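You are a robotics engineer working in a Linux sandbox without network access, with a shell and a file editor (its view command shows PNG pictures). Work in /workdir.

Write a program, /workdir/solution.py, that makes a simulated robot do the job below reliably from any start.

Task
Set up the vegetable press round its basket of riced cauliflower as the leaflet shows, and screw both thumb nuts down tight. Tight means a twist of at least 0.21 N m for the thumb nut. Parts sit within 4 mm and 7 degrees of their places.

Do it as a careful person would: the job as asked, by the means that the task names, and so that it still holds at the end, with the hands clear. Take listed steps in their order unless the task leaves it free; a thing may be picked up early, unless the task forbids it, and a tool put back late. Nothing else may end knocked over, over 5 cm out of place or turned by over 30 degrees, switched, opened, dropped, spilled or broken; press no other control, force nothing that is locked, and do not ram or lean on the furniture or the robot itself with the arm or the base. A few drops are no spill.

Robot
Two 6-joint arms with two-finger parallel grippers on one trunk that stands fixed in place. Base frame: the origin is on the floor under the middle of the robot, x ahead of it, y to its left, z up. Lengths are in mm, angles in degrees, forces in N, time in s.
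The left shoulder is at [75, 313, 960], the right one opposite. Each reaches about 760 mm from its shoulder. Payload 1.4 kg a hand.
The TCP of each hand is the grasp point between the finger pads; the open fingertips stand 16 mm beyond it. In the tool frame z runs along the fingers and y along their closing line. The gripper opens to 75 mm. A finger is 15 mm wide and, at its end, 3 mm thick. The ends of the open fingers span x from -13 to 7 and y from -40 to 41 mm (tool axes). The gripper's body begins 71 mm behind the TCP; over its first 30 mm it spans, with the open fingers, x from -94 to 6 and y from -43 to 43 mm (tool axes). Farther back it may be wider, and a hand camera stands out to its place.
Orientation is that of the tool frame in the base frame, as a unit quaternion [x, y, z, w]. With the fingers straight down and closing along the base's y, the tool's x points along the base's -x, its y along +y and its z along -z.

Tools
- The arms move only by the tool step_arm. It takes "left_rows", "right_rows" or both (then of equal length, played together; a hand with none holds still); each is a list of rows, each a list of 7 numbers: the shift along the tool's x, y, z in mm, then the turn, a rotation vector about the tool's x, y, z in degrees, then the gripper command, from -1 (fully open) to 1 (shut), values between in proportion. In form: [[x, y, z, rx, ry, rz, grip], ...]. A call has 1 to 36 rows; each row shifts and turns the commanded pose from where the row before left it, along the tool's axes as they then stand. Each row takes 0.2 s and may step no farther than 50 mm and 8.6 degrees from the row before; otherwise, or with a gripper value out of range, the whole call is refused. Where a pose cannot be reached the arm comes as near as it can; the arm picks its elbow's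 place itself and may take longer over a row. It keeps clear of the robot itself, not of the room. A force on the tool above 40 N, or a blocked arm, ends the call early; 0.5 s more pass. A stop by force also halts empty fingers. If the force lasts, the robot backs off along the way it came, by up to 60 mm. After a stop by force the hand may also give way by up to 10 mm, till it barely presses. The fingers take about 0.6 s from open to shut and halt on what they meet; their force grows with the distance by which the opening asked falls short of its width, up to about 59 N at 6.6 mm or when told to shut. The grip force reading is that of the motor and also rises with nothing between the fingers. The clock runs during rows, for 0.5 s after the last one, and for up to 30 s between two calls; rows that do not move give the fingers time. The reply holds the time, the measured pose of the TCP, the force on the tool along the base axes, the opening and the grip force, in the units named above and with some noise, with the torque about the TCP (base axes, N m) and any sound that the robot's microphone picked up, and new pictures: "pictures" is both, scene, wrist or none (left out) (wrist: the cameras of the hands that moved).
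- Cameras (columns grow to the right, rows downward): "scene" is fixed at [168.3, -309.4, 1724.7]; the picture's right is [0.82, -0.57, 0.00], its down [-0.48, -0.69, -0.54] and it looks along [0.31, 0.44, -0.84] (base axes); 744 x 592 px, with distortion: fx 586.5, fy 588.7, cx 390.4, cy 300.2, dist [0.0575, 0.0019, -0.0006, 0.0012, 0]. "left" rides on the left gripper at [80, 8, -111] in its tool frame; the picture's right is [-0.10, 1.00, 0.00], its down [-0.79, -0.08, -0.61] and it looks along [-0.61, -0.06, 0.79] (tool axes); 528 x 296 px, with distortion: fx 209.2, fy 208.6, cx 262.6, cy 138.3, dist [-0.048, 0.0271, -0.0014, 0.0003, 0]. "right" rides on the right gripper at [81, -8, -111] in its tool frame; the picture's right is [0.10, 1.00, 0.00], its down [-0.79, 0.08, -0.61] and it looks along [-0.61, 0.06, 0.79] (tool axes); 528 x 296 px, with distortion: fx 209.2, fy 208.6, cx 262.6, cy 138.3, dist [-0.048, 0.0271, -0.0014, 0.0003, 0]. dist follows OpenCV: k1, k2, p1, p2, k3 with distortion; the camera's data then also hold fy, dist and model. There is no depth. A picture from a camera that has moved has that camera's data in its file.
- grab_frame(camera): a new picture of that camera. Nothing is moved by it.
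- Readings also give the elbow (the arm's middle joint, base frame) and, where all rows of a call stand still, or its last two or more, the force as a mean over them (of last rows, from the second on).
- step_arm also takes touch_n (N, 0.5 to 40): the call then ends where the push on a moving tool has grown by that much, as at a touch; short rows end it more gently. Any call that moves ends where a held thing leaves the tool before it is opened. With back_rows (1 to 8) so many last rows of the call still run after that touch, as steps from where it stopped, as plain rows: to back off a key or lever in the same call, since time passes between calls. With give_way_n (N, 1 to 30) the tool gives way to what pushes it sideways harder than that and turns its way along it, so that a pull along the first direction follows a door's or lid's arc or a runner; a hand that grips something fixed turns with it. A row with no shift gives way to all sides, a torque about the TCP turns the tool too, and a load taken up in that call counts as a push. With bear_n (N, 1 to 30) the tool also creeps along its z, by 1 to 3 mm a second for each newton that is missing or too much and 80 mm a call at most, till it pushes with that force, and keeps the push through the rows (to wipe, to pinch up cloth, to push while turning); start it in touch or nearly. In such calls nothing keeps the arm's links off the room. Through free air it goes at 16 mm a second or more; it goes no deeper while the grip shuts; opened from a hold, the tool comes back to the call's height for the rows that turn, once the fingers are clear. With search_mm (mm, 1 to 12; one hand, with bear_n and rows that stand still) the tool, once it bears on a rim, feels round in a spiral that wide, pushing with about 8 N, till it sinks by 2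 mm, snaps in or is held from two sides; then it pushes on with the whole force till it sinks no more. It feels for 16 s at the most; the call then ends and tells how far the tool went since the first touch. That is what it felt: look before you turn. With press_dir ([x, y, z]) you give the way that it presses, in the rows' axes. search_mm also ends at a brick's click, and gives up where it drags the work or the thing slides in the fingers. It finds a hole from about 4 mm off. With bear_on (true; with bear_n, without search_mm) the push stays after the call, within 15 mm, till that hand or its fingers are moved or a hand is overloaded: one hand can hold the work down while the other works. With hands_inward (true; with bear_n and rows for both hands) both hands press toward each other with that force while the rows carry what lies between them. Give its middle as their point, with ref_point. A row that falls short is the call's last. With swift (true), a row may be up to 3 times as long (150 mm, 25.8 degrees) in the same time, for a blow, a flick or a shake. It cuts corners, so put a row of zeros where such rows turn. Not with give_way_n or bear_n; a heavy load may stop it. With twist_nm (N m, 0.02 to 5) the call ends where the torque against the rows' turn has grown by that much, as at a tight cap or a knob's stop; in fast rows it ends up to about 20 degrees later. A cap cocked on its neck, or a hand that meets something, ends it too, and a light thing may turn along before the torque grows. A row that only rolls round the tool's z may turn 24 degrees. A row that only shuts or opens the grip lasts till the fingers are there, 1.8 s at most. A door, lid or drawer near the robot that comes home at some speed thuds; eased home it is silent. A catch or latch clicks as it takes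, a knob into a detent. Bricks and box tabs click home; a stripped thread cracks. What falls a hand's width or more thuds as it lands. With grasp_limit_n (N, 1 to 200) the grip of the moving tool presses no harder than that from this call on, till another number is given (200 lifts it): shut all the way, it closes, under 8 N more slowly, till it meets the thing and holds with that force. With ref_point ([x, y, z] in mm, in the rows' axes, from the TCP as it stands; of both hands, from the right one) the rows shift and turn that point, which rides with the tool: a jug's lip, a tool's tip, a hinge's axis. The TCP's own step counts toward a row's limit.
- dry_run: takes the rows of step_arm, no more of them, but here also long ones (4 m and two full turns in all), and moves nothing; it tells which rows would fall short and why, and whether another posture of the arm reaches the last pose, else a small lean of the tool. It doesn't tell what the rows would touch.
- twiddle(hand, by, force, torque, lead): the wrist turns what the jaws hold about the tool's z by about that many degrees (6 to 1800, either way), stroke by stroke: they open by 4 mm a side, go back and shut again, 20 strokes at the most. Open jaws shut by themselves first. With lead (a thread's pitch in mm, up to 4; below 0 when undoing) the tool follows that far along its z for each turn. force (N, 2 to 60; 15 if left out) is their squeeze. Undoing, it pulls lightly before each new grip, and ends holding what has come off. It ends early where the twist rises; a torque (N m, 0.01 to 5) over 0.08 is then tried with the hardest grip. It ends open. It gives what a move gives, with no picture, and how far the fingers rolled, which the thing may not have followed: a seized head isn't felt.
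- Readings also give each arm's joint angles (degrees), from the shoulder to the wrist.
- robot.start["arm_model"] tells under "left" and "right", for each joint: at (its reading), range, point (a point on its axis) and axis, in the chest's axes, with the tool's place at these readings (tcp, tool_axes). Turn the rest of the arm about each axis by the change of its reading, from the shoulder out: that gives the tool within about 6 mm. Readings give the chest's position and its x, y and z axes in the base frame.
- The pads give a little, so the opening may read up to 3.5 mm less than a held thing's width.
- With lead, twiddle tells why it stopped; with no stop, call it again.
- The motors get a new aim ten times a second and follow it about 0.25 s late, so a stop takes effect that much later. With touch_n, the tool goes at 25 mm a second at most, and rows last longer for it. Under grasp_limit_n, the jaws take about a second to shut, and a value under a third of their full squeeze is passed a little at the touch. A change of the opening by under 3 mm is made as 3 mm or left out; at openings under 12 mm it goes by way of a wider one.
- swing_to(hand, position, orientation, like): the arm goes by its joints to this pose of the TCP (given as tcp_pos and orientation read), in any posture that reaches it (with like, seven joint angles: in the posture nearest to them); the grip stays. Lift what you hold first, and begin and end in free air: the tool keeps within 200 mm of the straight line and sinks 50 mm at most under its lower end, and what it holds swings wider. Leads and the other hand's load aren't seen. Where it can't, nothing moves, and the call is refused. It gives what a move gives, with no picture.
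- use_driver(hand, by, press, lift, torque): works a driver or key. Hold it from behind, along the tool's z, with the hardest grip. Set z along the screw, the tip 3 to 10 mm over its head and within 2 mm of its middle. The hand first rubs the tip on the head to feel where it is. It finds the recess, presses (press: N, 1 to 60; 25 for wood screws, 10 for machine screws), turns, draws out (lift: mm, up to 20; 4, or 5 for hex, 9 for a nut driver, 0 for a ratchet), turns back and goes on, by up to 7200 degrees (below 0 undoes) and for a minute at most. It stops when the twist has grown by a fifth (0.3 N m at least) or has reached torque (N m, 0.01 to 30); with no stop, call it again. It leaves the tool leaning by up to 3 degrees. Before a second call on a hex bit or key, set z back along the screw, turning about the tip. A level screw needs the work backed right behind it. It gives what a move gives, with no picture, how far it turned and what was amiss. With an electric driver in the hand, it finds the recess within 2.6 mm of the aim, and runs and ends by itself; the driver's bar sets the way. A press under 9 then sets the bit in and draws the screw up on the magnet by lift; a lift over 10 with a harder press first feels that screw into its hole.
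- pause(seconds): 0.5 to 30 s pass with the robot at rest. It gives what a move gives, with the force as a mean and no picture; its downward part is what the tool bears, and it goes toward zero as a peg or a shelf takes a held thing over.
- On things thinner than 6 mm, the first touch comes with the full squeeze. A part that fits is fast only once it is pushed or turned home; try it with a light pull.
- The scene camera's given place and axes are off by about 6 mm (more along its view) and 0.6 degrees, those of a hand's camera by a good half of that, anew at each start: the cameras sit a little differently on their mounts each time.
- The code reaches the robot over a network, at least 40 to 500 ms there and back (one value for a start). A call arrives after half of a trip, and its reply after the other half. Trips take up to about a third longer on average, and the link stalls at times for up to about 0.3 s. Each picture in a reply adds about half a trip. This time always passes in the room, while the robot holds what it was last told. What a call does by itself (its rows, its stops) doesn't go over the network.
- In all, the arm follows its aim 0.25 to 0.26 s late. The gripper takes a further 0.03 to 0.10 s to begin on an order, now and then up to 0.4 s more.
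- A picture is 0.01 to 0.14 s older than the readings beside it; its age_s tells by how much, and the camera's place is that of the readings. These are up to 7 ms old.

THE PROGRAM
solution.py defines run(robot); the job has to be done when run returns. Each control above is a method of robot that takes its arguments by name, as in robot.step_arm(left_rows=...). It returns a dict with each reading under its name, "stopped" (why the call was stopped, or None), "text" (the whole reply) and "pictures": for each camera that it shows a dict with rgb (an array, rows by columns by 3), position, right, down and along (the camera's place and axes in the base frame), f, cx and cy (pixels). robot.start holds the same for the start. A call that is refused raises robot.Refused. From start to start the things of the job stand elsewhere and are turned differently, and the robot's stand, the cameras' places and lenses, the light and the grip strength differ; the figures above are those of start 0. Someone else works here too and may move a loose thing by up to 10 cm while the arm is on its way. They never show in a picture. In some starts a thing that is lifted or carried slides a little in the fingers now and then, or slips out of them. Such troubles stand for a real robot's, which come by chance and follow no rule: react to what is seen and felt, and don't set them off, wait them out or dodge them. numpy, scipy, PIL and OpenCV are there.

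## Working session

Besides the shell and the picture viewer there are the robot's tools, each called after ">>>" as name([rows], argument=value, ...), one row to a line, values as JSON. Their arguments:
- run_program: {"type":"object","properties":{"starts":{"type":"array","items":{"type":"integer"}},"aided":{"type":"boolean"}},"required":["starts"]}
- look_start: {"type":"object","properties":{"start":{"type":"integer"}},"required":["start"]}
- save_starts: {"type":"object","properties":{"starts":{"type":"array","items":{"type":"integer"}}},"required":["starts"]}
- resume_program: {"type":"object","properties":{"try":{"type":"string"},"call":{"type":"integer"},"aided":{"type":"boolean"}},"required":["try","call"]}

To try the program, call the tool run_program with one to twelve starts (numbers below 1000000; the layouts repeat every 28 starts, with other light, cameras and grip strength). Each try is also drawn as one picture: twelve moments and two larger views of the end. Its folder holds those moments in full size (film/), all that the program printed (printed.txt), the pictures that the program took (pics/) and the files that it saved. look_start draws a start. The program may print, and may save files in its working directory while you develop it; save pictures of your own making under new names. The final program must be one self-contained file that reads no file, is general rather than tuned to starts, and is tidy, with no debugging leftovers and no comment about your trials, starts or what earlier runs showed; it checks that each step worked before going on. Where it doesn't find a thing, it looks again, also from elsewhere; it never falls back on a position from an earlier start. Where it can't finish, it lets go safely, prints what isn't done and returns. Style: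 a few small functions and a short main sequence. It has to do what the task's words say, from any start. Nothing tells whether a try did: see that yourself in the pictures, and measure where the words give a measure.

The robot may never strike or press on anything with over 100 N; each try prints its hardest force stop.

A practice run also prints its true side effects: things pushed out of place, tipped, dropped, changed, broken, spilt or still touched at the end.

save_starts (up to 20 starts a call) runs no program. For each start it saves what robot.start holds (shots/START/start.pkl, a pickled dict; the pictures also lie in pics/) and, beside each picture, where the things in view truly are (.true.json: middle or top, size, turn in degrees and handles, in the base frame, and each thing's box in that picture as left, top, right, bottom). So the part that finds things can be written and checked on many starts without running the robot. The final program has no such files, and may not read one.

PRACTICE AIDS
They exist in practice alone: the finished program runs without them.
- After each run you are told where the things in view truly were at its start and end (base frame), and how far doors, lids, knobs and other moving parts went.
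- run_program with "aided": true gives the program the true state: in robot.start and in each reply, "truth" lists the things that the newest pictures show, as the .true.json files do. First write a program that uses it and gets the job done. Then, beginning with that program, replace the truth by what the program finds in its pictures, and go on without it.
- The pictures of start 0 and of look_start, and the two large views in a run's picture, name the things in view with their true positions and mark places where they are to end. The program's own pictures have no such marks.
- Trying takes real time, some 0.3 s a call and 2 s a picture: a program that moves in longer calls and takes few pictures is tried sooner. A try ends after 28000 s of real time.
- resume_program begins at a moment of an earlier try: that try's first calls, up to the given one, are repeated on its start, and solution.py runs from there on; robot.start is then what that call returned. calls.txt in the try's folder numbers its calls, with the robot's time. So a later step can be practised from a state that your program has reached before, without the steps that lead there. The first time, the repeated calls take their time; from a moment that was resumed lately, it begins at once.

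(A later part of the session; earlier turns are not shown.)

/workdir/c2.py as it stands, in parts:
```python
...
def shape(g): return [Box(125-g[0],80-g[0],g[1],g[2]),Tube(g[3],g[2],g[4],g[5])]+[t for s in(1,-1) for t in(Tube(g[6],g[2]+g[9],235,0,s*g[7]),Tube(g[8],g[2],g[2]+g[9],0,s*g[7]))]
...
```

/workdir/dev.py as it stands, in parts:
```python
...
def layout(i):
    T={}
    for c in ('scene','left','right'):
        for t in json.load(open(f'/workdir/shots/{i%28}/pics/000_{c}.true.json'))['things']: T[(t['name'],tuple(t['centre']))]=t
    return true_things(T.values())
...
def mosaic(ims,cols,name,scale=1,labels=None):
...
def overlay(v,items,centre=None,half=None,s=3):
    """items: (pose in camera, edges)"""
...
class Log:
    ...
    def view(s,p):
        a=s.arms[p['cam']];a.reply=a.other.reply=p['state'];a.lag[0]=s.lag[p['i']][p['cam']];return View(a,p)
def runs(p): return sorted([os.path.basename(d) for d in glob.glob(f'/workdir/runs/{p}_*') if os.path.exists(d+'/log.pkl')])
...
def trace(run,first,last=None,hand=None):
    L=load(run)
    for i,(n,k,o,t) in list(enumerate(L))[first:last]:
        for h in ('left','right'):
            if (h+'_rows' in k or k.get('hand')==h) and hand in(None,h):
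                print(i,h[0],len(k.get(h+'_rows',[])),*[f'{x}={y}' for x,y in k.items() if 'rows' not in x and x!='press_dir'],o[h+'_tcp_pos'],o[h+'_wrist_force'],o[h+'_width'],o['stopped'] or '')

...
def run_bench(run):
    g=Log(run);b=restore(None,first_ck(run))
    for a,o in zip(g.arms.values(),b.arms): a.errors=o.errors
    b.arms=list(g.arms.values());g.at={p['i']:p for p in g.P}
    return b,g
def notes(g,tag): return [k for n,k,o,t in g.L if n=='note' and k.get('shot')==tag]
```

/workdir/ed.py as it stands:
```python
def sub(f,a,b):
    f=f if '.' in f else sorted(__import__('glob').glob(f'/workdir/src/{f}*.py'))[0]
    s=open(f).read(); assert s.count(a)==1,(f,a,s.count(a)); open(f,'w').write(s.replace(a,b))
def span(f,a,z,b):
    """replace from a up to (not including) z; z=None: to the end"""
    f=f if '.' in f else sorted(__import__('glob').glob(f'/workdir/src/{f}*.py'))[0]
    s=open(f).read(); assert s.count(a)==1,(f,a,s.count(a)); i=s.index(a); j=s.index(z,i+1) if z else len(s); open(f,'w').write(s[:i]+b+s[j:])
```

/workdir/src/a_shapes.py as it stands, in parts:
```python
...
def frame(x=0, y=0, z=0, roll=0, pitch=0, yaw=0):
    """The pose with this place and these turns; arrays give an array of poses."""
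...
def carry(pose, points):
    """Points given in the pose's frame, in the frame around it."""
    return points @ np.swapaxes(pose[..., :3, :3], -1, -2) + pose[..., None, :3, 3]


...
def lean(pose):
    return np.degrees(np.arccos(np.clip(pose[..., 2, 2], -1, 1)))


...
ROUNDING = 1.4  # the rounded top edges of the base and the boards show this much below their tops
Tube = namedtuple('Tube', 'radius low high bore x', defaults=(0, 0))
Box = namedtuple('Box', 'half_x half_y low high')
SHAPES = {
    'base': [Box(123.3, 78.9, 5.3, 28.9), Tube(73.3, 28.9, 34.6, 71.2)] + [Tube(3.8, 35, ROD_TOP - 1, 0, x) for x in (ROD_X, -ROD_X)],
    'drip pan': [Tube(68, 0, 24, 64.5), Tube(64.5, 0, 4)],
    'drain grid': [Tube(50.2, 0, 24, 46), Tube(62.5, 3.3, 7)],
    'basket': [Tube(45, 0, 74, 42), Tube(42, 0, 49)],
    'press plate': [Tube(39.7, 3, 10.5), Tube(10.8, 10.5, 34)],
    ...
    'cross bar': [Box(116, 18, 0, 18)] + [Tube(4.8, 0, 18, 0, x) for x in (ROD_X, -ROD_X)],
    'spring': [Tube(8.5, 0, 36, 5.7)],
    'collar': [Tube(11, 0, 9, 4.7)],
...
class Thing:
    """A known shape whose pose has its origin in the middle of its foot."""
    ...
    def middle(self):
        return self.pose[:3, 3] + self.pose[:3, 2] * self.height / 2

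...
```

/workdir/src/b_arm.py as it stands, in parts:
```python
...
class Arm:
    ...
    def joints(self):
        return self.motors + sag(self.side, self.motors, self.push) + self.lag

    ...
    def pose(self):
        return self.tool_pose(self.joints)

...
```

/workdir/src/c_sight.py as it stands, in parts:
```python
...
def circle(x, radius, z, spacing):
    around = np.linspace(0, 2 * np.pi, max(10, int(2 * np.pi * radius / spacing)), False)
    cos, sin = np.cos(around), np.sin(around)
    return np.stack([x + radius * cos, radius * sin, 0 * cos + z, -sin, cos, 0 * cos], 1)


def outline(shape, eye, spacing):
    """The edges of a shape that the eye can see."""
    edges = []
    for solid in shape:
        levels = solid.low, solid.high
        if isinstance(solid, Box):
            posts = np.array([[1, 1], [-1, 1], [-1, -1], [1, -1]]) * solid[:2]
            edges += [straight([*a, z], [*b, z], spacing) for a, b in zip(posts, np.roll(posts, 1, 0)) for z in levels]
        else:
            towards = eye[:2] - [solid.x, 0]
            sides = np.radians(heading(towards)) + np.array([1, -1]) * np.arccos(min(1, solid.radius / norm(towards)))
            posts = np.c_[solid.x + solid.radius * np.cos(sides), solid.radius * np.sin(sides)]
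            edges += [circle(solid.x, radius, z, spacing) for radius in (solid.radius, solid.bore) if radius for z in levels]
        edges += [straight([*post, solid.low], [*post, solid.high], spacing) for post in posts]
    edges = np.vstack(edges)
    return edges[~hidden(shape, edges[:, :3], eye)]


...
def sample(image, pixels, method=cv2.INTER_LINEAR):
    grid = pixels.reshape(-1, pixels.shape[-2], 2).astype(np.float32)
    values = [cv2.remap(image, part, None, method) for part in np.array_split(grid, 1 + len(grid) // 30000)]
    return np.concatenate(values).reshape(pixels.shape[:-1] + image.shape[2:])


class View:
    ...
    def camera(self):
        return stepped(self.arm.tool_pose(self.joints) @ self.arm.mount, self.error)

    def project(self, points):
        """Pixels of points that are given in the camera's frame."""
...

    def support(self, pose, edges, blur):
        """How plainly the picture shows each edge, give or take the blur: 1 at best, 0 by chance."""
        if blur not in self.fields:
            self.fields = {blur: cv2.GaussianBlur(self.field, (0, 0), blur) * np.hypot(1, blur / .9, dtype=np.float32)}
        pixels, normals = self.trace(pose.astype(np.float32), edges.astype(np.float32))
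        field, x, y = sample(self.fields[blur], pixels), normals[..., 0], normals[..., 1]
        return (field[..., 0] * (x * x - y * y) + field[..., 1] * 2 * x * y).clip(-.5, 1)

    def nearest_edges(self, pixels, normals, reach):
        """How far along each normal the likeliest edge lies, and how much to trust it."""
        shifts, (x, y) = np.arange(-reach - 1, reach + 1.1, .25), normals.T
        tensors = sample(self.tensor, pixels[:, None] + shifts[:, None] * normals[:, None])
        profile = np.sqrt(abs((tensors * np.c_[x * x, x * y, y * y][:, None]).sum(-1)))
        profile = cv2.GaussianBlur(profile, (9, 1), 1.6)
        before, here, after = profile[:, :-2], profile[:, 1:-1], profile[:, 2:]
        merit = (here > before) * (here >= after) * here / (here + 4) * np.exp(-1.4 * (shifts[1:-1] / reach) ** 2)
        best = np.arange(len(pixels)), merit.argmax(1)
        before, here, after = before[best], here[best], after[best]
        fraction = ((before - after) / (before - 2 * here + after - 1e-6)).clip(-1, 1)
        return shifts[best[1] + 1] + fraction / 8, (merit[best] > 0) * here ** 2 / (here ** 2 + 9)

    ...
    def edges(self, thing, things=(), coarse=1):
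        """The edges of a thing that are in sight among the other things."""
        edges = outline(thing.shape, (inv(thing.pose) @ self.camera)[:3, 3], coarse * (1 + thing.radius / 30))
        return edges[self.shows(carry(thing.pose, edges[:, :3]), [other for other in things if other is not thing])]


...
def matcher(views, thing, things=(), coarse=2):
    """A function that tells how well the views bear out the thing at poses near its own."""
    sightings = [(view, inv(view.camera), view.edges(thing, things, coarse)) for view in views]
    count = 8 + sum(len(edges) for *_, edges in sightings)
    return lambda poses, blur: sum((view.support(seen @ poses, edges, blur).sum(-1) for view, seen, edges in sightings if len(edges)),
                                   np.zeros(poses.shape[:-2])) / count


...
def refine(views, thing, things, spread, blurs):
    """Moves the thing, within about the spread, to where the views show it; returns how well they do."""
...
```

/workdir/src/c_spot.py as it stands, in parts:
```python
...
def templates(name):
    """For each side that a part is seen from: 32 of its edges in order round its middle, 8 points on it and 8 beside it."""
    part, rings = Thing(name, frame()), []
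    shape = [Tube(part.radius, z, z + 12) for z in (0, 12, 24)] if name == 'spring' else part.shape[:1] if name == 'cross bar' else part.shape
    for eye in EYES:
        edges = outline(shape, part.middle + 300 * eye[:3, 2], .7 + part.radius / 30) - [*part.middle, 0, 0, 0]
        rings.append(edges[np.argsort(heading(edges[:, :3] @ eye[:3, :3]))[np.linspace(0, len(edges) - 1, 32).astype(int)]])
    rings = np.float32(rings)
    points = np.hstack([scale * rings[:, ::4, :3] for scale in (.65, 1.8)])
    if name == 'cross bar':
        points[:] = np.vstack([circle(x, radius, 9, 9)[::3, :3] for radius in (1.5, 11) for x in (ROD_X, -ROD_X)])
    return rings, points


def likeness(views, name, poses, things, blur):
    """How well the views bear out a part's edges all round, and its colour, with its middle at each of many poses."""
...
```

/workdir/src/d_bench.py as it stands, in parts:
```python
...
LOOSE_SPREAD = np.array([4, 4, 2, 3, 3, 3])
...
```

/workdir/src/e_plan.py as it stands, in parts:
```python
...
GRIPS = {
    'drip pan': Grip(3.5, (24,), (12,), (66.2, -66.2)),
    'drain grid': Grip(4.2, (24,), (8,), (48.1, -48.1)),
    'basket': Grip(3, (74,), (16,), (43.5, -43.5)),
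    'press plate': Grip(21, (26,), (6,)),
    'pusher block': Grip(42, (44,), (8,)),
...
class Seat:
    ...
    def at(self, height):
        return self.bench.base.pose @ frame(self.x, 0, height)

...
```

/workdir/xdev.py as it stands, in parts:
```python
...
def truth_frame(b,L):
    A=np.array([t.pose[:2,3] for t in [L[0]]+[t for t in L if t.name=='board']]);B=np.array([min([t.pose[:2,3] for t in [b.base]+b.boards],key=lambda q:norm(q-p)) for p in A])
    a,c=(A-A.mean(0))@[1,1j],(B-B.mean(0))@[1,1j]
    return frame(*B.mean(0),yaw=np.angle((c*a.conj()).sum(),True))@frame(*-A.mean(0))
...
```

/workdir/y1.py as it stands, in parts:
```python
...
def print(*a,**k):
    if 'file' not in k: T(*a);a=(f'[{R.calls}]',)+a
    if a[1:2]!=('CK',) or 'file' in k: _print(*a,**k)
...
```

View /workdir/v/a.png

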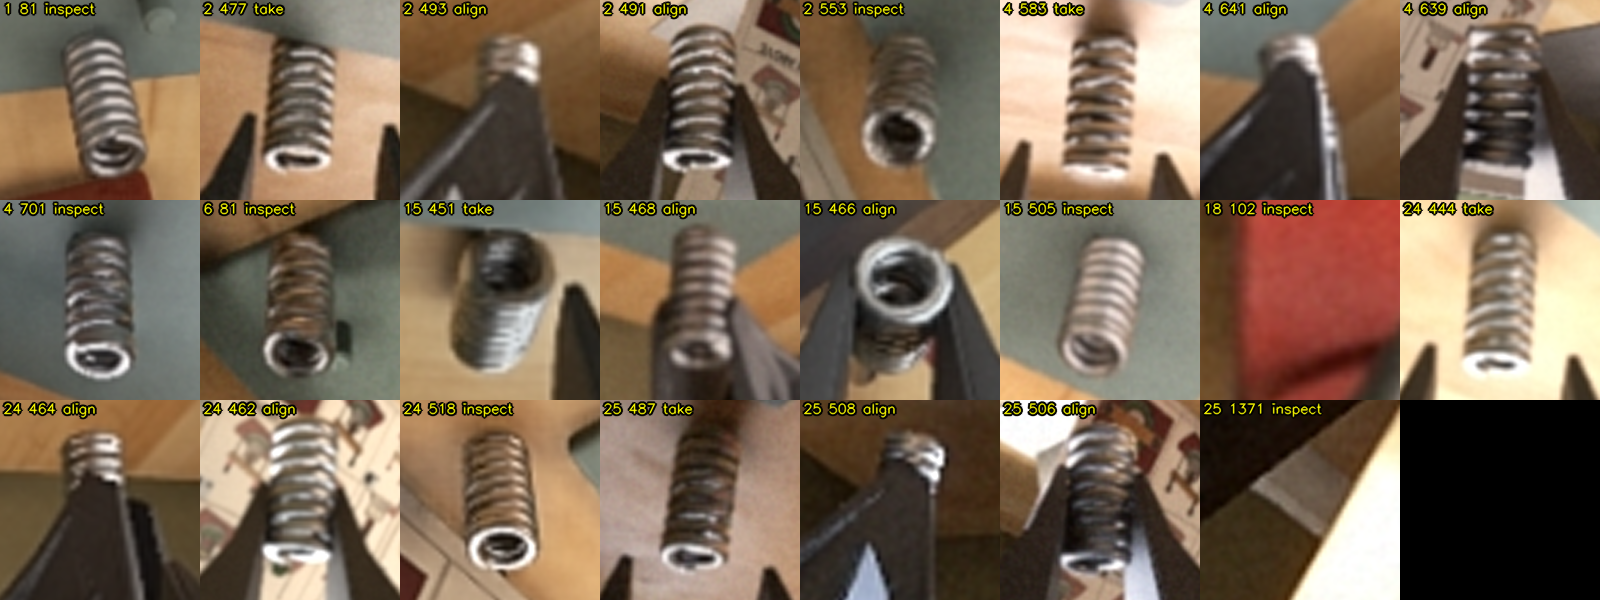

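```bash
cd /workdir && python3 - <<'EOF'
from ed import *
sub('a',"Tube = namedtuple('Tube', 'radius low high bore x', defaults=(0, 0))","Tube = namedtuple('Tube', 'radius low high bore x rings', defaults=(0, 0, 2))")
sub('a',"[Tube(8.5, 0, 36, 5.7)]","[Tube(8.5, 0, 36, 5.7, rings=7)]")
sub('c_si',"            edges += [circle(solid.x, radius, z, spacing) for radius in (solid.radius, solid.bore) if radius for z in levels]\n",
"            edges += [circle(solid.x, solid.radius, z, spacing) for z in np.linspace(*levels, solid.rings)]\n            edges += [circle(solid.x, solid.bore, z, spacing) for z in levels if solid.bore]\n")
sub('c_sp',"    shape = [Tube(part.radius, z, z + 12) for z in (0, 12, 24)] if name == 'spring' else part.shape[:1] if name == 'cross bar' else part.shape\n","    shape = part.shape[:1] if name == 'cross bar' else part.shape\n")
EOF
cat > s2.py <<'EOF'
from dev import *
def inspections(run,only=None):
    b,g=run_bench(run);N=notes(g,'inspect');L=layout(g.n);M=truth_frame(b,L);T=[Thing(t.name,M@t.pose) for t in L if t.name in GRIPS]
    for k1,k2 in zip(N[::2],N[1::2]):
        n=k1['items'][0][0]
        if only and n not in only: continue
        V=[g.view(g.at[k['call']]) for k in(k1,k2)];p=Thing(n,V[0].camera@k1['items'][0][1])
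        t=min((t for t in T if t.name==n),key=lambda t:norm(t.middle-p.middle))
        yield b,k1['call'],V,p,t,[u for u in T if u is not t]
if __name__=='__main__':
  rng=np.random.default_rng(0)
  for run in runs('027')+runs('028'):
    for b,c,V,p,t,O in inspections(run,['spring']):
        s=f'{run[9:]:3}{c:5} e{norm(t.middle-p.middle):4.0f} lean {lean(t.pose):3.0f}'
        if norm(t.middle-p.middle)>20 and rng.random()<.7: continue
        for r in (2,4,7,12):
            SHAPES['spring']=[Tube(8.5,0,36,5.7,0,r)];templates.cache_clear();R=[];ms=[]
            for dz in (-7,-3,0,3,7):
                q=Thing('spring',p.pose@frame(z=dz));refine(V,q,b.slabs,LOOSE_SPREAD,(4,3,2,1));ms.append(refine(V,q,b.slabs,LOOSE_SPREAD/2,(2,1,1)));R.append((q.middle-t.middle)@p.pose[:3,2])
            lk=likeness(V,'spring',q.pose[None]@frame(z=18),b.slabs,1)[0]
            s+=f' | {np.mean(R):5.1f}~{np.std(R):3.1f} m{np.mean(ms):.2f} l{lk:.2f}' if norm(t.middle-p.middle)<20 else f' |           m{np.mean(ms):.2f} l{lk:.2f}'
        print(s,flush=True)
EOF
python3 s2.py
```

```text
1     79 e   2 lean   0 |  -0.7~0.1 m0.41 l0.67 |  -0.8~0.3 m0.38 l0.62 |  -0.7~0.1 m0.37 l0.66 |  -1.1~1.1 m0.35 l0.62
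2     72 e   1 lean   0 |  -0.7~0.4 m0.49 l0.60 |  -0.6~0.3 m0.42 l0.57 |  -0.7~0.6 m0.35 l0.54 |  -1.2~0.5 m0.29 l0.50
2     79 e   1 lean   0 |  -0.6~0.3 m0.31 l0.52 |  -1.4~2.2 m0.28 l0.54 |  -1.9~3.1 m0.28 l0.52 |  -1.3~3.3 m0.25 l0.46
2    470 e   2 lean   0 |  -0.1~0.9 m0.46 l0.64 |  -0.2~1.0 m0.43 l0.65 |  -0.6~0.4 m0.40 l0.55 |  -0.6~0.4 m0.37 l0.56
2    532 e   1 lean   0 |  -0.7~1.4 m0.34 l0.56 |  -0.6~1.7 m0.32 l0.54 |  -0.5~1.6 m0.29 l0.55 |  -0.8~2.1 m0.27 l0.49
2    551 e   1 lean   0 |  -1.4~0.5 m0.33 l0.52 |  -1.3~0.6 m0.31 l0.45 |  -1.5~1.1 m0.28 l0.49 |  -1.5~1.6 m0.26 l0.47
4     72 e   1 lean   0 |   0.2~1.2 m0.30 l0.50 |   0.5~1.0 m0.30 l0.51 |   0.4~1.1 m0.29 l0.52 |   0.1~1.1 m0.28 l0.54
4    576 e   1 lean   0 |  -1.9~0.6 m0.42 l0.61 |  -1.7~0.8 m0.37 l0.61 |  -2.0~1.4 m0.32 l0.55 |  -2.0~1.2 m0.29 l0.50
4    594 e   1 lean   0 |  -0.7~0.8 m0.44 l0.54 |  -0.9~0.7 m0.39 l0.64 |  -1.5~0.9 m0.35 l0.57 |  -1.9~0.8 m0.31 l0.40
4    615 e   1 lean   0 |   0.0~0.8 m0.46 l0.58 |  -1.1~3.1 m0.40 l0.62 |  -0.2~0.7 m0.39 l0.56 |  -0.3~1.2 m0.35 l0.52
4    699 e   2 lean   0 |  -0.7~0.1 m0.34 l0.59 |  -2.3~3.3 m0.31 l0.58 |  -2.4~3.3 m0.31 l0.53 |  -2.2~3.4 m0.29 l0.57
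6     72 e   1 lean   0 |  -1.6~0.9 m0.27 l0.48 |  -1.5~2.8 m0.26 l0.50 |  -1.7~2.8 m0.26 l0.40 |  -0.1~3.2 m0.29 l0.46
6     79 e   1 lean   0 |   0.4~1.0 m0.31 l0.46 |   0.8~2.1 m0.30 l0.44 |   1.0~2.0 m0.29 l0.44 |   0.9~1.9 m0.28 l0.42
15    78 e   1 lean   0 |  -1.3~0.2 m0.37 l0.63 |  -1.3~0.1 m0.35 l0.59 |  -1.9~1.1 m0.32 l0.59 |  -1.8~0.9 m0.31 l0.56
15   444 e   2 lean  90 |   0.7~0.1 m0.37 l0.46 |   0.4~0.9 m0.29 l0.47 |   0.0~2.3 m0.23 l0.43 |   1.0~4.2 m0.19 l0.37
15   503 e   1 lean   0 |  -1.0~3.1 m0.32 l0.60 |   0.3~0.9 m0.31 l0.55 |  -1.3~3.2 m0.29 l0.51 |  -0.9~3.6 m0.28 l0.46
18    93 e   1 lean   0 |   0.0~1.0 m0.36 l0.58 |   0.4~0.9 m0.34 l0.56 |   0.0~0.8 m0.31 l0.50 |   0.1~0.7 m0.30 l0.50
24    91 e   2 lean   0 |  -2.1~0.2 m0.56 l0.75 |  -2.0~0.2 m0.50 l0.69 |  -1.9~0.3 m0.44 l0.54 |  -1.9~0.3 m0.40 l0.53
24    98 e   1 lean   0 |  -1.5~0.3 m0.43 l0.57 |  -1.5~0.4 m0.40 l0.56 |  -1.2~0.7 m0.37 l0.54 |  -1.1~0.7 m0.36 l0.55
24   437 e   3 lean   0 |  -2.7~0.5 m0.58 l0.73 |  -2.6~0.5 m0.49 l0.70 |  -2.6~0.5 m0.43 l0.58 |  -2.7~0.6 m0.36 l0.53
24   516 e   2 lean   0 |  -0.0~1.0 m0.43 l0.56 |  -0.3~0.8 m0.42 l0.57 |  -0.2~1.0 m0.39 l0.57 |  -1.2~1.6 m0.37 l0.52
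25    92 e   1 lean   0 |  -1.1~0.3 m0.43 l0.65 |  -1.1~0.3 m0.39 l0.59 |  -0.9~0.3 m0.35 l0.59 |  -1.2~0.8 m0.32 l0.50
25    99 e   6 lean  90 |   5.3~3.2 m0.17 l0.38 |   5.3~3.3 m0.18 l0.38 |   5.4~3.0 m0.18 l0.37 |   5.5~3.3 m0.19 l0.31
25   105 e   4 lean  90 |   2.1~3.6 m0.21 l0.42 |   2.0~3.6 m0.22 l0.43 |   2.9~1.7 m0.23 l0.41 |   3.1~2.1 m0.22 l0.39
25   480 e   1 lean   0 |   1.2~2.2 m0.35 l0.47 |   1.4~2.1 m0.30 l0.46 |   1.3~2.1 m0.27 l0.38 |   0.8~2.4 m0.25 l0.43
25   546 e   9 lean  90 |   8.9~0.8 m0.25 l0.45 |   8.9~0.9 m0.24 l0.40 |   7.9~2.4 m0.23 l0.39 |   7.9~2.3 m0.23 l0.37
25   558 e   6 lean  90 |  -6.5~3.0 m0.14 l0.31 |  -6.3~3.0 m0.15 l0.30 |  -5.4~3.7 m0.16 l0.37 |  -5.7~4.4 m0.16 l0.31
25   568 e   2 lean  90 |  -0.2~1.2 m0.20 l0.35 |  -0.6~1.7 m0.20 l0.36 |   0.2~2.3 m0.18 l0.34 |   0.5~2.7 m0.19 l0.38
25   619 e 122 lean  90 |           m0.26 l0.22 |           m0.26 l0.24 |           m0.26 l0.22 |           m0.27 l0.20
25   651 e   7 lean  90 |   5.4~3.2 m0.19 l0.30 |   5.8~3.2 m0.18 l0.29 |   5.5~3.3 m0.19 l0.29 |   5.4~3.5 m0.19 l0.24
25   657 e 137 lean  90 |           m0.16 l0.14 |           m0.16 l0.17 |           m0.15 l0.15 |           m0.16 l0.22
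25   670 e 379 lean   0 |           m0.18 l0.09 |           m0.15 l0.09 |           m0.13 l0.06 |           m0.12 l0.05
25   686 e 427 lean   0 |           m0.21 l0.13 |           m0.22 l0.14 |           m0.24 l0.16 |           m0.24 l0.15
25   719 e   4 lean  90 |   3.4~3.0 m0.17 l0.43 |   3.2~3.1 m0.17 l0.42 |   4.1~2.3 m0.19 l0.42 |   3.5~3.8 m0.19 l0.32
25   725 e 113 lean  90 |           m0.16 l0.11 |           m0.14 l0.09 |           m0.13 l0.18 |           m0.11 l0.10
25   763 e 272 lean   0 |           m0.19 l0.07 |           m0.16 l0.05 |           m0.14 l0.05 |           m0.13 l0.05
25   777 e 357 lean   0 |           m0.13 l0.02 |           m0.13 l0.14 |           m0.12 l0.01 |           m0.12 l0.04
25   794 e 230 lean  90 |           m0.41 l0.21 |           m0.41 l0.26 |           m0.40 l0.25 |           m0.39 l0.19
25   822 e  12 lean  90 | -10.5~1.9 m0.19 l0.39 | -11.0~1.4 m0.19 l0.46 | -10.9~2.9 m0.18 l0.37 | -11.3~3.8 m0.17 l0.34
25   854 e   7 lean  90 |   6.9~5.0 m0.13 l0.34 |   7.4~5.0 m0.14 l0.31 |   8.2~5.1 m0.15 l0.31 |   8.6~5.3 m0.16 l0.30
25   860 e  10 lean  90 |   4.2~5.6 m0.18 l0.37 |   4.6~5.2 m0.18 l0.37 |   3.2~4.8 m0.17 l0.38 |   3.5~4.8 m0.17 l0.33
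25   866 e   9 lean  90 |  -7.9~4.3 m0.29 l0.44 |  -7.6~5.0 m0.28 l0.43 |  -7.7~5.1 m0.29 l0.39 |  -7.3~4.7 m0.32 l0.39
25   926 e   2 lean  90 |  -0.2~3.7 m0.18 l0.37 |   0.6~2.6 m0.20 l0.32 |  -0.2~3.6 m0.20 l0.37 |  -0.4~3.0 m0.20 l0.36
25   932 e  13 lean  90 | -11.3~5.2 m0.16 l0.33 | -11.1~4.8 m0.15 l0.34 | -10.6~4.4 m0.14 l0.30 | -10.7~3.9 m0.14 l0.33
25  1010 e 180 lean  90 |           m0.16 l0.10 |           m0.15 l0.09 |           m0.16 l0.16 |           m0.17 l0.08
25  1016 e 148 lean  90 |           m0.07 l0.09 |           m0.06 l0.14 |           m0.04 l0.01 |           m0.04 l0.07
25  1078 e   9 lean  90 |   7.5~3.6 m0.16 l0.37 |   7.4~3.7 m0.17 l0.34 |   7.3~4.1 m0.18 l0.34 |   7.8~4.1 m0.18 l0.35
25  1090 e  17 lean  90 | -10.5~4.8 m0.22 l0.37 | -10.4~5.1 m0.23 l0.34 | -10.0~4.4 m0.23 l0.32 |  -9.8~3.8 m0.23 l0.36
25  1122 e 351 lean   0 |           m0.11 l0.03 |           m0.10 l0.08 |           m0.10 l0.06 |           m0.11 l0.04
25  1154 e 105 lean   0 |           m0.28 l0.11 |           m0.30 l0.09 |           m0.31 l0.16 |           m0.34 l0.06
25  1164 e 219 lean   0 |           m0.29 l0.18 |           m0.27 l0.20 |           m0.27 l0.19 |           m0.30 l0.16
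25  1203 e   4 lean  90 |  -4.4~2.6 m0.18 l0.41 |  -4.5~3.5 m0.18 l0.39 |  -3.9~3.8 m0.20 l0.34 |  -4.3~3.4 m0.20 l0.44
25  1209 e   1 lean  90 |   1.1~1.5 m0.20 l0.40 |   0.6~3.1 m0.20 l0.38 |   1.1~2.9 m0.21 l0.35 |   0.3~2.7 m0.22 l0.33
25  1259 e  12 lean  90 |   5.1~4.8 m0.20 l0.25 |   4.5~4.6 m0.18 l0.33 |   4.4~4.6 m0.18 l0.28 |   3.9~4.5 m0.22 l0.33
25  1281 e 298 lean  90 |           m0.25 l0.17 |           m0.22 l0.09 |           m0.19 l0.07 |           m0.14 l0.08
25  1313 e  12 lean  90 | -11.7~3.7 m0.15 l0.42 | -11.0~3.7 m0.16 l0.42 |  -9.9~5.4 m0.17 l0.36 | -10.5~5.0 m0.17 l0.37
25  1319 e   7 lean  90 |  -6.6~4.6 m0.16 l0.38 |  -5.6~4.5 m0.16 l0.39 |  -5.8~4.2 m0.17 l0.40 |  -5.3~4.4 m0.18 l0.36
25  1325 e  12 lean  90 |  -7.3~5.3 m0.10 l0.20 |  -7.6~4.5 m0.13 l0.31 |  -7.1~5.3 m0.14 l0.35 |  -7.4~4.6 m0.15 l0.33
```

```bash
cd /workdir && cat > s3.py <<'EOF'
from s2 import *
SHAPES['spring']=[Tube(8.5,0,36,5.7)]
ims=[];labs=[]
for b,c,V,p,t,O in inspections('028_start25',['spring']):
    if c in (99,546,558,568,822,866,932,1090):
        for v in V:
            C=inv(v.camera);px=v.project(carry(C,t.middle[None]))[0]
            ims.append(overlay(v,[(C@q.pose,outline(q.shape,inv(C@q.pose)[:3,3],4)) for q in (p,)],px,42,250/84));labs.append(c)
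            m=cv2.warpAffine(v.lab[...,3],np.array([[3,0,-(px[0]-42)*3],[0,3,-(px[1]-42)*3]]),(250,250));ims.append(np.dstack([(m*255).astype(np.uint8)]*3));labs.append('')
mosaic(ims,8,'a',.85,labs)
EOF
python3 s3.py; python3 -c "
from dev import *
for t in layout(25):
    if t.name=='spring': print(t.raw)"
```

```text
{'name': 'spring', 'centre': [616.0, 284.0, 748.0], 'size': [17.0, 17.0, 36.0], 'yaw': -5.0, 'tilt': 90, 'foot_top_z': [740.0, 757.0], 'box': [471, 170, 491, 185]}
{'name': 'spring', 'centre': [580.0, -112.0, 758.0], 'size': [17.0, 17.0, 36.0], 'yaw': 27.0, 'tilt': 0, 'foot_top_z': [740.0, 776.0]}
```

View /workdir/v/a.png

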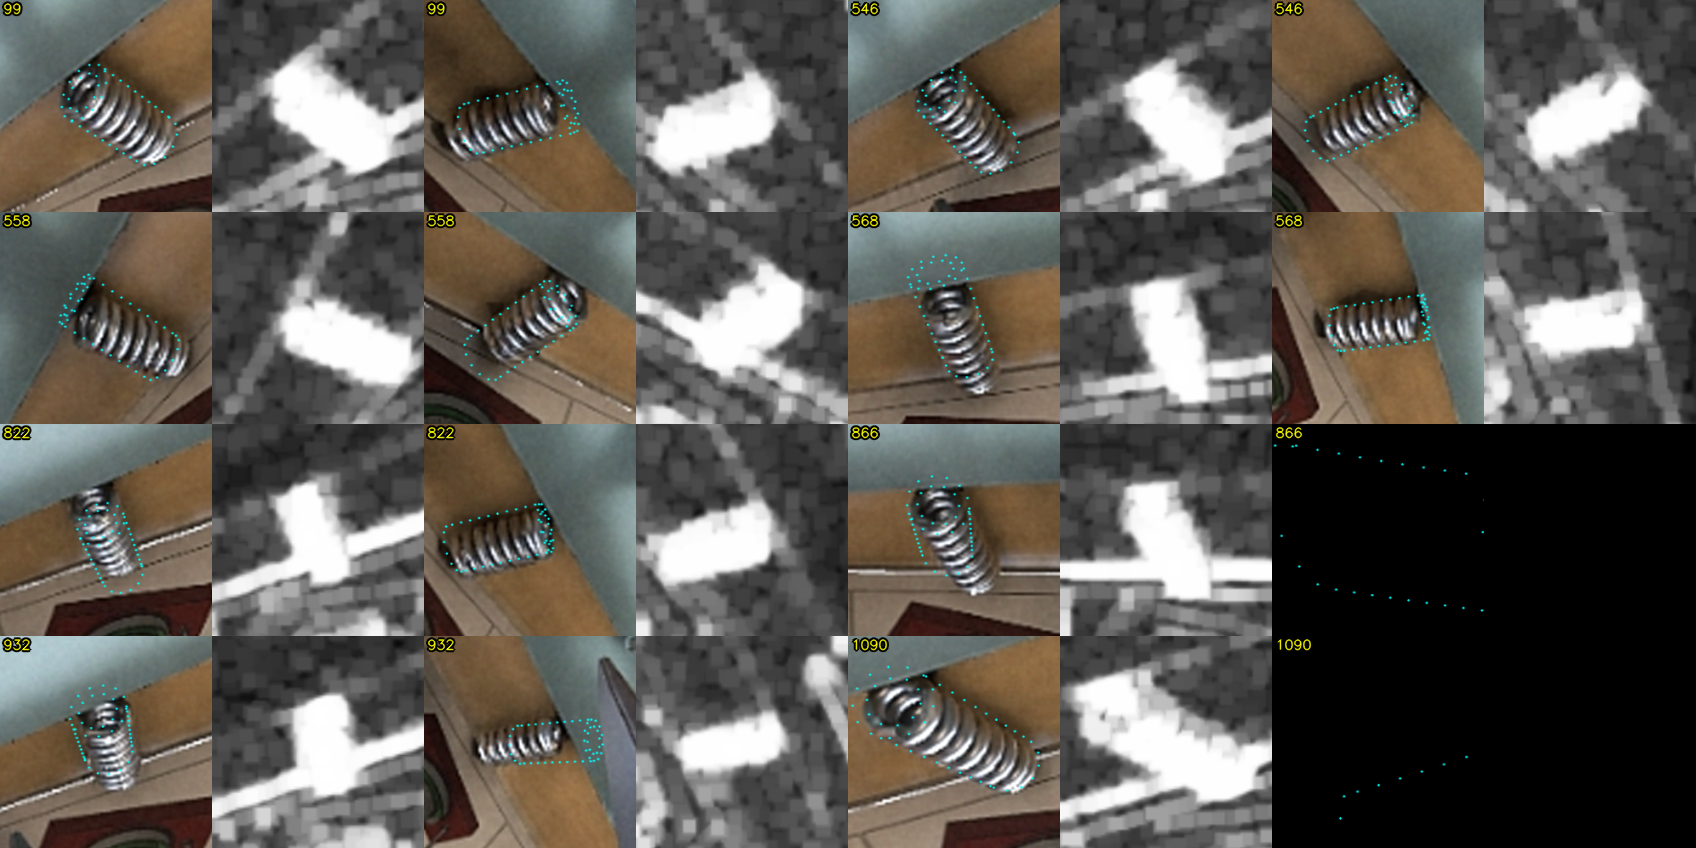

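```bash
cd /workdir && python3 - <<'EOF'
from ed import *
span('c_si',"    def support(self","    def nearest_edges",'''    def support(self, pose, edges, blur, mottled=False):
        """How plainly the picture shows each edge, give or take the blur: 1 at best, 0 by chance."""
        if blur not in self.fields:
            self.fields = {blur: cv2.GaussianBlur(self.field, (0, 0), blur) * np.hypot(1, blur / .9, dtype=np.float32)}
        pixels, normals = self.trace(pose.astype(np.float32), edges.astype(np.float32))
        field, x, y = sample(self.fields[blur], pixels), normals[..., 0], normals[..., 1]
        support = (field[..., 0] * (x * x - y * y) + field[..., 1] * 2 * x * y).clip(-.5, 1)
        return support + MW * (sample(self.lab, pixels)[..., 3] - .8) if mottled else support

''')
sub('c_si',"view.support(seen @ poses, edges, blur).sum(-1)","view.support(seen @ poses, edges, blur, thing.name == 'spring').sum(-1)")
sub('/workdir/s2.py',"for r in (2,4,7,12):","for r,w in ((2,.5),(2,1),(4,1),(4,2)):\n            import dev;dev.MW=w")
sub('/workdir/s2.py',"@p.pose[:3,2])","@t.pose[:3,2])")
EOF
python3 s2.py
```

```text
1     79 e   2 lean   0 |  -0.8~0.1 m0.44 l0.67 |  -0.8~0.1 m0.46 l0.67 |  -0.9~0.4 m0.46 l0.62 |  -0.8~0.2 m0.53 l0.62
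2     72 e   1 lean   0 |  -0.7~0.4 m0.54 l0.60 |  -0.7~0.4 m0.58 l0.60 |  -0.6~0.3 m0.51 l0.57 |  -0.7~0.3 m0.60 l0.57
2     79 e   1 lean   0 |  -0.6~0.3 m0.30 l0.53 |  -0.6~0.2 m0.28 l0.53 |  -0.4~0.5 m0.29 l0.54 |  -0.5~0.3 m0.28 l0.55
2    470 e   2 lean   0 |  -0.2~0.9 m0.48 l0.64 |  -0.2~0.9 m0.50 l0.64 |  -0.9~0.2 m0.49 l0.62 |  -0.9~0.2 m0.54 l0.62
2    532 e   1 lean   0 |  -0.7~1.3 m0.37 l0.56 |  -0.7~1.3 m0.39 l0.56 |  -0.8~1.3 m0.37 l0.56 |  -0.8~1.2 m0.43 l0.56
2    551 e   1 lean   0 |  -1.4~0.5 m0.34 l0.52 |  -1.4~0.6 m0.34 l0.52 |  -1.4~0.6 m0.32 l0.45 |  -1.4~0.5 m0.32 l0.45
4     72 e   1 lean   0 |  -0.2~1.1 m0.32 l0.51 |  -0.5~0.5 m0.35 l0.53 |  -0.3~0.9 m0.36 l0.51 |  -0.7~0.3 m0.41 l0.57
4    576 e   1 lean   0 |  -1.9~0.7 m0.44 l0.61 |  -1.9~0.7 m0.45 l0.61 |  -1.7~0.8 m0.42 l0.61 |  -1.8~0.7 m0.46 l0.62
4    594 e   1 lean   0 |  -0.7~0.8 m0.44 l0.54 |  -0.7~0.8 m0.45 l0.54 |  -0.9~0.6 m0.42 l0.64 |  -0.8~0.6 m0.46 l0.64
4    615 e   1 lean   0 |   0.0~0.8 m0.46 l0.58 |   0.0~0.8 m0.47 l0.58 |   0.1~0.8 m0.45 l0.62 |   0.2~0.8 m0.48 l0.62
4    699 e   2 lean   0 |  -2.3~3.3 m0.35 l0.59 |  -1.8~2.5 m0.37 l0.59 |  -1.9~2.5 m0.36 l0.58 |  -1.9~2.5 m0.42 l0.58
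6     72 e   1 lean   0 |  -1.6~1.0 m0.24 l0.49 |  -1.8~0.6 m0.20 l0.46 |  -1.9~2.3 m0.18 l0.46 |  -1.2~1.0 m0.10 l0.46
6     79 e   1 lean   0 |   0.2~0.9 m0.32 l0.49 |   0.3~0.9 m0.33 l0.49 |   0.0~0.9 m0.35 l0.56 |   0.1~0.8 m0.38 l0.56
15    78 e   1 lean   0 |  -1.3~0.1 m0.36 l0.63 |  -1.3~0.2 m0.37 l0.65 |  -1.2~0.1 m0.37 l0.62 |  -1.2~0.1 m0.40 l0.62
15   444 e   2 lean  90 |   2.1~0.0 m0.36 l0.46 |   2.2~0.0 m0.35 l0.46 |   2.2~0.1 m0.30 l0.48 |   2.2~0.1 m0.31 l0.48
15   503 e   1 lean   0 |   0.1~1.0 m0.31 l0.60 |   0.1~0.8 m0.29 l0.60 |   0.4~0.7 m0.30 l0.55 |   0.2~0.9 m0.29 l0.55
18    93 e   1 lean   0 |  -0.1~0.7 m0.36 l0.59 |  -0.1~0.7 m0.35 l0.60 |   0.3~0.8 m0.34 l0.58 |   0.3~0.8 m0.35 l0.58
24    91 e   2 lean   0 |  -2.1~0.2 m0.56 l0.75 |  -2.1~0.2 m0.55 l0.75 |  -2.0~0.2 m0.51 l0.69 |  -2.0~0.2 m0.52 l0.69
24    98 e   1 lean   0 |  -1.5~0.3 m0.47 l0.57 |  -1.1~1.0 m0.51 l0.53 |  -1.1~1.0 m0.50 l0.56 |  -1.1~1.1 m0.61 l0.56
24   437 e   3 lean   0 |  -2.7~0.5 m0.56 l0.73 |  -2.7~0.5 m0.55 l0.73 |  -2.6~0.5 m0.46 l0.70 |  -2.6~0.5 m0.42 l0.70
24   516 e   2 lean   0 |  -0.0~1.0 m0.48 l0.56 |   0.2~1.0 m0.53 l0.56 |  -0.3~0.8 m0.52 l0.57 |   0.2~0.9 m0.62 l0.57
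25    92 e   1 lean   0 |  -1.1~0.3 m0.42 l0.65 |  -1.0~0.3 m0.42 l0.65 |  -1.1~0.2 m0.38 l0.59 |  -1.1~0.2 m0.38 l0.59
25    99 e   6 lean  90 |   6.1~2.9 m0.17 l0.38 |   7.8~3.3 m0.18 l0.38 |   7.8~2.9 m0.22 l0.38 |   9.0~2.4 m0.29 l0.38
25   105 e   4 lean  90 |   3.4~1.4 m0.27 l0.42 |   3.4~1.4 m0.31 l0.42 |   2.9~1.4 m0.33 l0.43 |   2.8~1.3 m0.44 l0.44
25   480 e   1 lean   0 |   0.6~1.4 m0.32 l0.45 |   0.6~1.3 m0.29 l0.45 |   1.0~1.3 m0.24 l0.50 |   1.0~1.2 m0.16 l0.50
25   546 e   9 lean  90 |   8.7~0.6 m0.28 l0.48 |   8.8~0.4 m0.32 l0.48 |   8.4~1.0 m0.33 l0.42 |   8.4~1.0 m0.43 l0.42
25   558 e   6 lean  90 |   7.7~1.2 m0.16 l0.33 |   8.2~0.7 m0.17 l0.37 |   7.7~1.1 m0.20 l0.34 |   8.1~0.7 m0.25 l0.34
25   568 e   2 lean  90 |   0.8~3.9 m0.17 l0.44 |   1.5~3.6 m0.17 l0.43 |   1.5~3.6 m0.21 l0.39 |   4.8~2.7 m0.31 l0.39
25   619 e 122 lean  90 |           m0.09 l0.22 |           m-0.07 l0.22 |           m-0.07 l0.21 |           m-0.38 l0.14
25   651 e   7 lean  90 |   5.7~3.3 m0.22 l0.28 |   5.2~3.1 m0.25 l0.29 |   5.3~2.6 m0.26 l0.29 |   4.9~2.1 m0.35 l0.30
25   657 e 137 lean  90 |           m-0.03 l0.15 |           m-0.16 l0.11 |           m-0.18 l0.13 |           m-0.46 l0.11
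25   670 e 379 lean   0 |           m-0.07 l0.09 |           m-0.30 l0.09 |           m-0.31 l0.09 |           m-0.79 l0.09
25   686 e 427 lean   0 |           m-0.02 l0.13 |           m-0.25 l0.13 |           m-0.23 l0.14 |           m-0.69 l0.14
25   719 e   4 lean  90 |   3.5~2.8 m0.20 l0.43 |   3.9~1.7 m0.23 l0.43 |   3.6~2.0 m0.26 l0.42 |   2.8~1.7 m0.36 l0.43
25   725 e 113 lean  90 |           m0.01 l0.11 |           m-0.08 l0.03 |           m-0.09 l0.01 |           m-0.16 l0.04
25   763 e 272 lean   0 |           m-0.05 l0.08 |           m-0.29 l0.07 |           m-0.33 l0.05 |           m-0.82 l0.05
25   777 e 357 lean   0 |           m-0.08 l0.02 |           m-0.29 l0.03 |           m-0.29 l0.11 |           m-0.70 l0.14
25   794 e 230 lean  90 |           m0.19 l0.22 |           m-0.04 l0.21 |           m-0.05 l0.26 |           m-0.51 l0.26
25   822 e  12 lean  90 |  11.1~1.4 m0.21 l0.44 |  11.1~1.1 m0.23 l0.38 |  11.2~0.8 m0.25 l0.40 |  11.1~1.2 m0.31 l0.42
25   854 e   7 lean  90 |   9.5~3.8 m0.16 l0.34 |  10.4~2.5 m0.19 l0.34 |  10.6~2.5 m0.21 l0.31 |  10.7~1.9 m0.31 l0.31
25   860 e  10 lean  90 |   8.4~4.3 m0.20 l0.37 |   9.3~3.4 m0.22 l0.36 |   9.1~3.5 m0.23 l0.37 |  10.6~2.3 m0.31 l0.34
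25   866 e   9 lean  90 |  -5.7~3.0 m0.32 l0.43 |  -5.7~3.0 m0.35 l0.44 |  -5.8~2.9 m0.36 l0.44 |  -5.7~2.9 m0.44 l0.44
25   926 e   2 lean  90 |   0.8~1.2 m0.23 l0.35 |   0.8~1.2 m0.28 l0.36 |   0.8~0.9 m0.31 l0.47 |   1.0~1.1 m0.41 l0.47
25   932 e  13 lean  90 |  -9.4~4.2 m0.13 l0.33 |  -7.3~5.0 m0.12 l0.39 |  -7.2~5.0 m0.14 l0.41 |  -5.3~3.9 m0.15 l0.32
25  1010 e 180 lean  90 |           m-0.10 l0.10 |           m-0.35 l0.09 |           m-0.35 l0.10 |           m-0.85 l0.06
25  1016 e 148 lean  90 |           m-0.08 l0.02 |           m-0.19 l-0.02 |           m-0.23 l0.07 |           m-0.43 l0.08
25  1078 e   9 lean  90 |   8.6~2.3 m0.19 l0.38 |   8.8~2.0 m0.22 l0.36 |   8.1~2.1 m0.24 l0.39 |   8.5~1.7 m0.33 l0.39
25  1090 e  17 lean  90 |  -8.0~3.3 m0.23 l0.37 |  -8.0~3.3 m0.24 l0.36 |  -7.3~3.0 m0.26 l0.34 |  -7.6~2.9 m0.29 l0.34
25  1122 e 351 lean   0 |           m-0.10 l0.03 |           m-0.33 l0.03 |           m-0.34 l0.06 |           m-0.76 l0.06
25  1154 e 105 lean   0 |           m0.04 l0.13 |           m-0.18 l0.13 |           m-0.17 l0.10 |           m-0.62 l0.10
25  1164 e 219 lean   0 |           m0.09 l0.19 |           m-0.12 l0.19 |           m-0.13 l0.22 |           m-0.51 l0.19
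25  1203 e   4 lean  90 |   4.8~1.7 m0.21 l0.45 |   5.2~1.4 m0.25 l0.44 |   4.7~1.3 m0.28 l0.44 |   5.5~0.6 m0.39 l0.42
25  1209 e   1 lean  90 |   0.3~1.9 m0.25 l0.41 |   0.7~1.3 m0.29 l0.40 |   1.3~1.7 m0.32 l0.36 |   1.1~0.9 m0.41 l0.42
25  1259 e  12 lean  90 |  -4.4~1.8 m0.24 l0.26 |  -4.5~1.7 m0.28 l0.26 |  -8.6~1.6 m0.22 l0.33 |  -8.3~1.5 m0.28 l0.34
25  1281 e 298 lean  90 |           m0.09 l0.15 |           m-0.09 l0.12 |           m-0.18 l0.06 |           m-0.63 l0.02
25  1313 e  12 lean  90 |  12.0~3.7 m0.17 l0.42 |  12.3~2.2 m0.21 l0.43 |  11.6~2.6 m0.23 l0.42 |  13.0~1.4 m0.31 l0.39
25  1319 e   7 lean  90 |   6.5~3.0 m0.17 l0.38 |   6.6~3.0 m0.20 l0.36 |   6.1~2.5 m0.23 l0.38 |   6.3~2.3 m0.30 l0.37
25  1325 e  12 lean  90 |   9.8~5.2 m0.09 l0.25 |  10.7~4.5 m0.08 l0.21 |   9.8~4.5 m0.11 l0.28 |  10.7~3.9 m0.11 l0.28
```

```bash
cd /workdir && cat > s3.py <<'EOF'
from s2 import *
import dev;dev.MW=1
SHAPES['spring']=[Tube(8.5,0,36,5.7)]
ims=[];labs=[]
for b,c,V,p,t,O in inspections('028_start25',['spring']):
    if c in (546,568,932):
        if c==546: q0=p;print(b.arms[0].errors,b.arms[1].errors)
        for v in V:
            C=inv(v.camera);print(c,v.arm.name,v.joints.round(),v.picture.get('age_s'))
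            ims.append(overlay(v,[(C@q.pose,outline(q.shape,inv(C@q.pose)[:3,3],4)) for q in (q0,b.boards[0],b.base)],s=1.5 and 2));labs.append(c)
mosaic(ims,2,'a',.8,labs)
EOF
python3 s3.py
```

```text
[-0.17 -0.25 -0.    4.63  0.19  2.01  4.21  1.73 -2.32 -0.02 -0.94  0.    3.7  -3.5  -4.91 -0.15  0.25  0.13] [ 0.04 -0.35  0.02  1.62 -0.67  2.45 -4.2  -1.73 -1.01  0.11 -0.88  0.   -1.73 -0.29  2.62  0.03  0.05  0.14]
546 left [  0.  61.  53.  53.  66. -44.] 0.028
546 left [  4.  57.  57.  46. 107.  53.] 0.032
568 left [ -1.  63.  49.  44.  86. -14.] 0.027
568 left [  7.  55.  60.  51. 110.  79.] 0.041
932 left [  8.  40.  92.  20.  82. -23.] 0.025
932 left [ 3. 58. 59. 49. 85. 64.] 0.023
```

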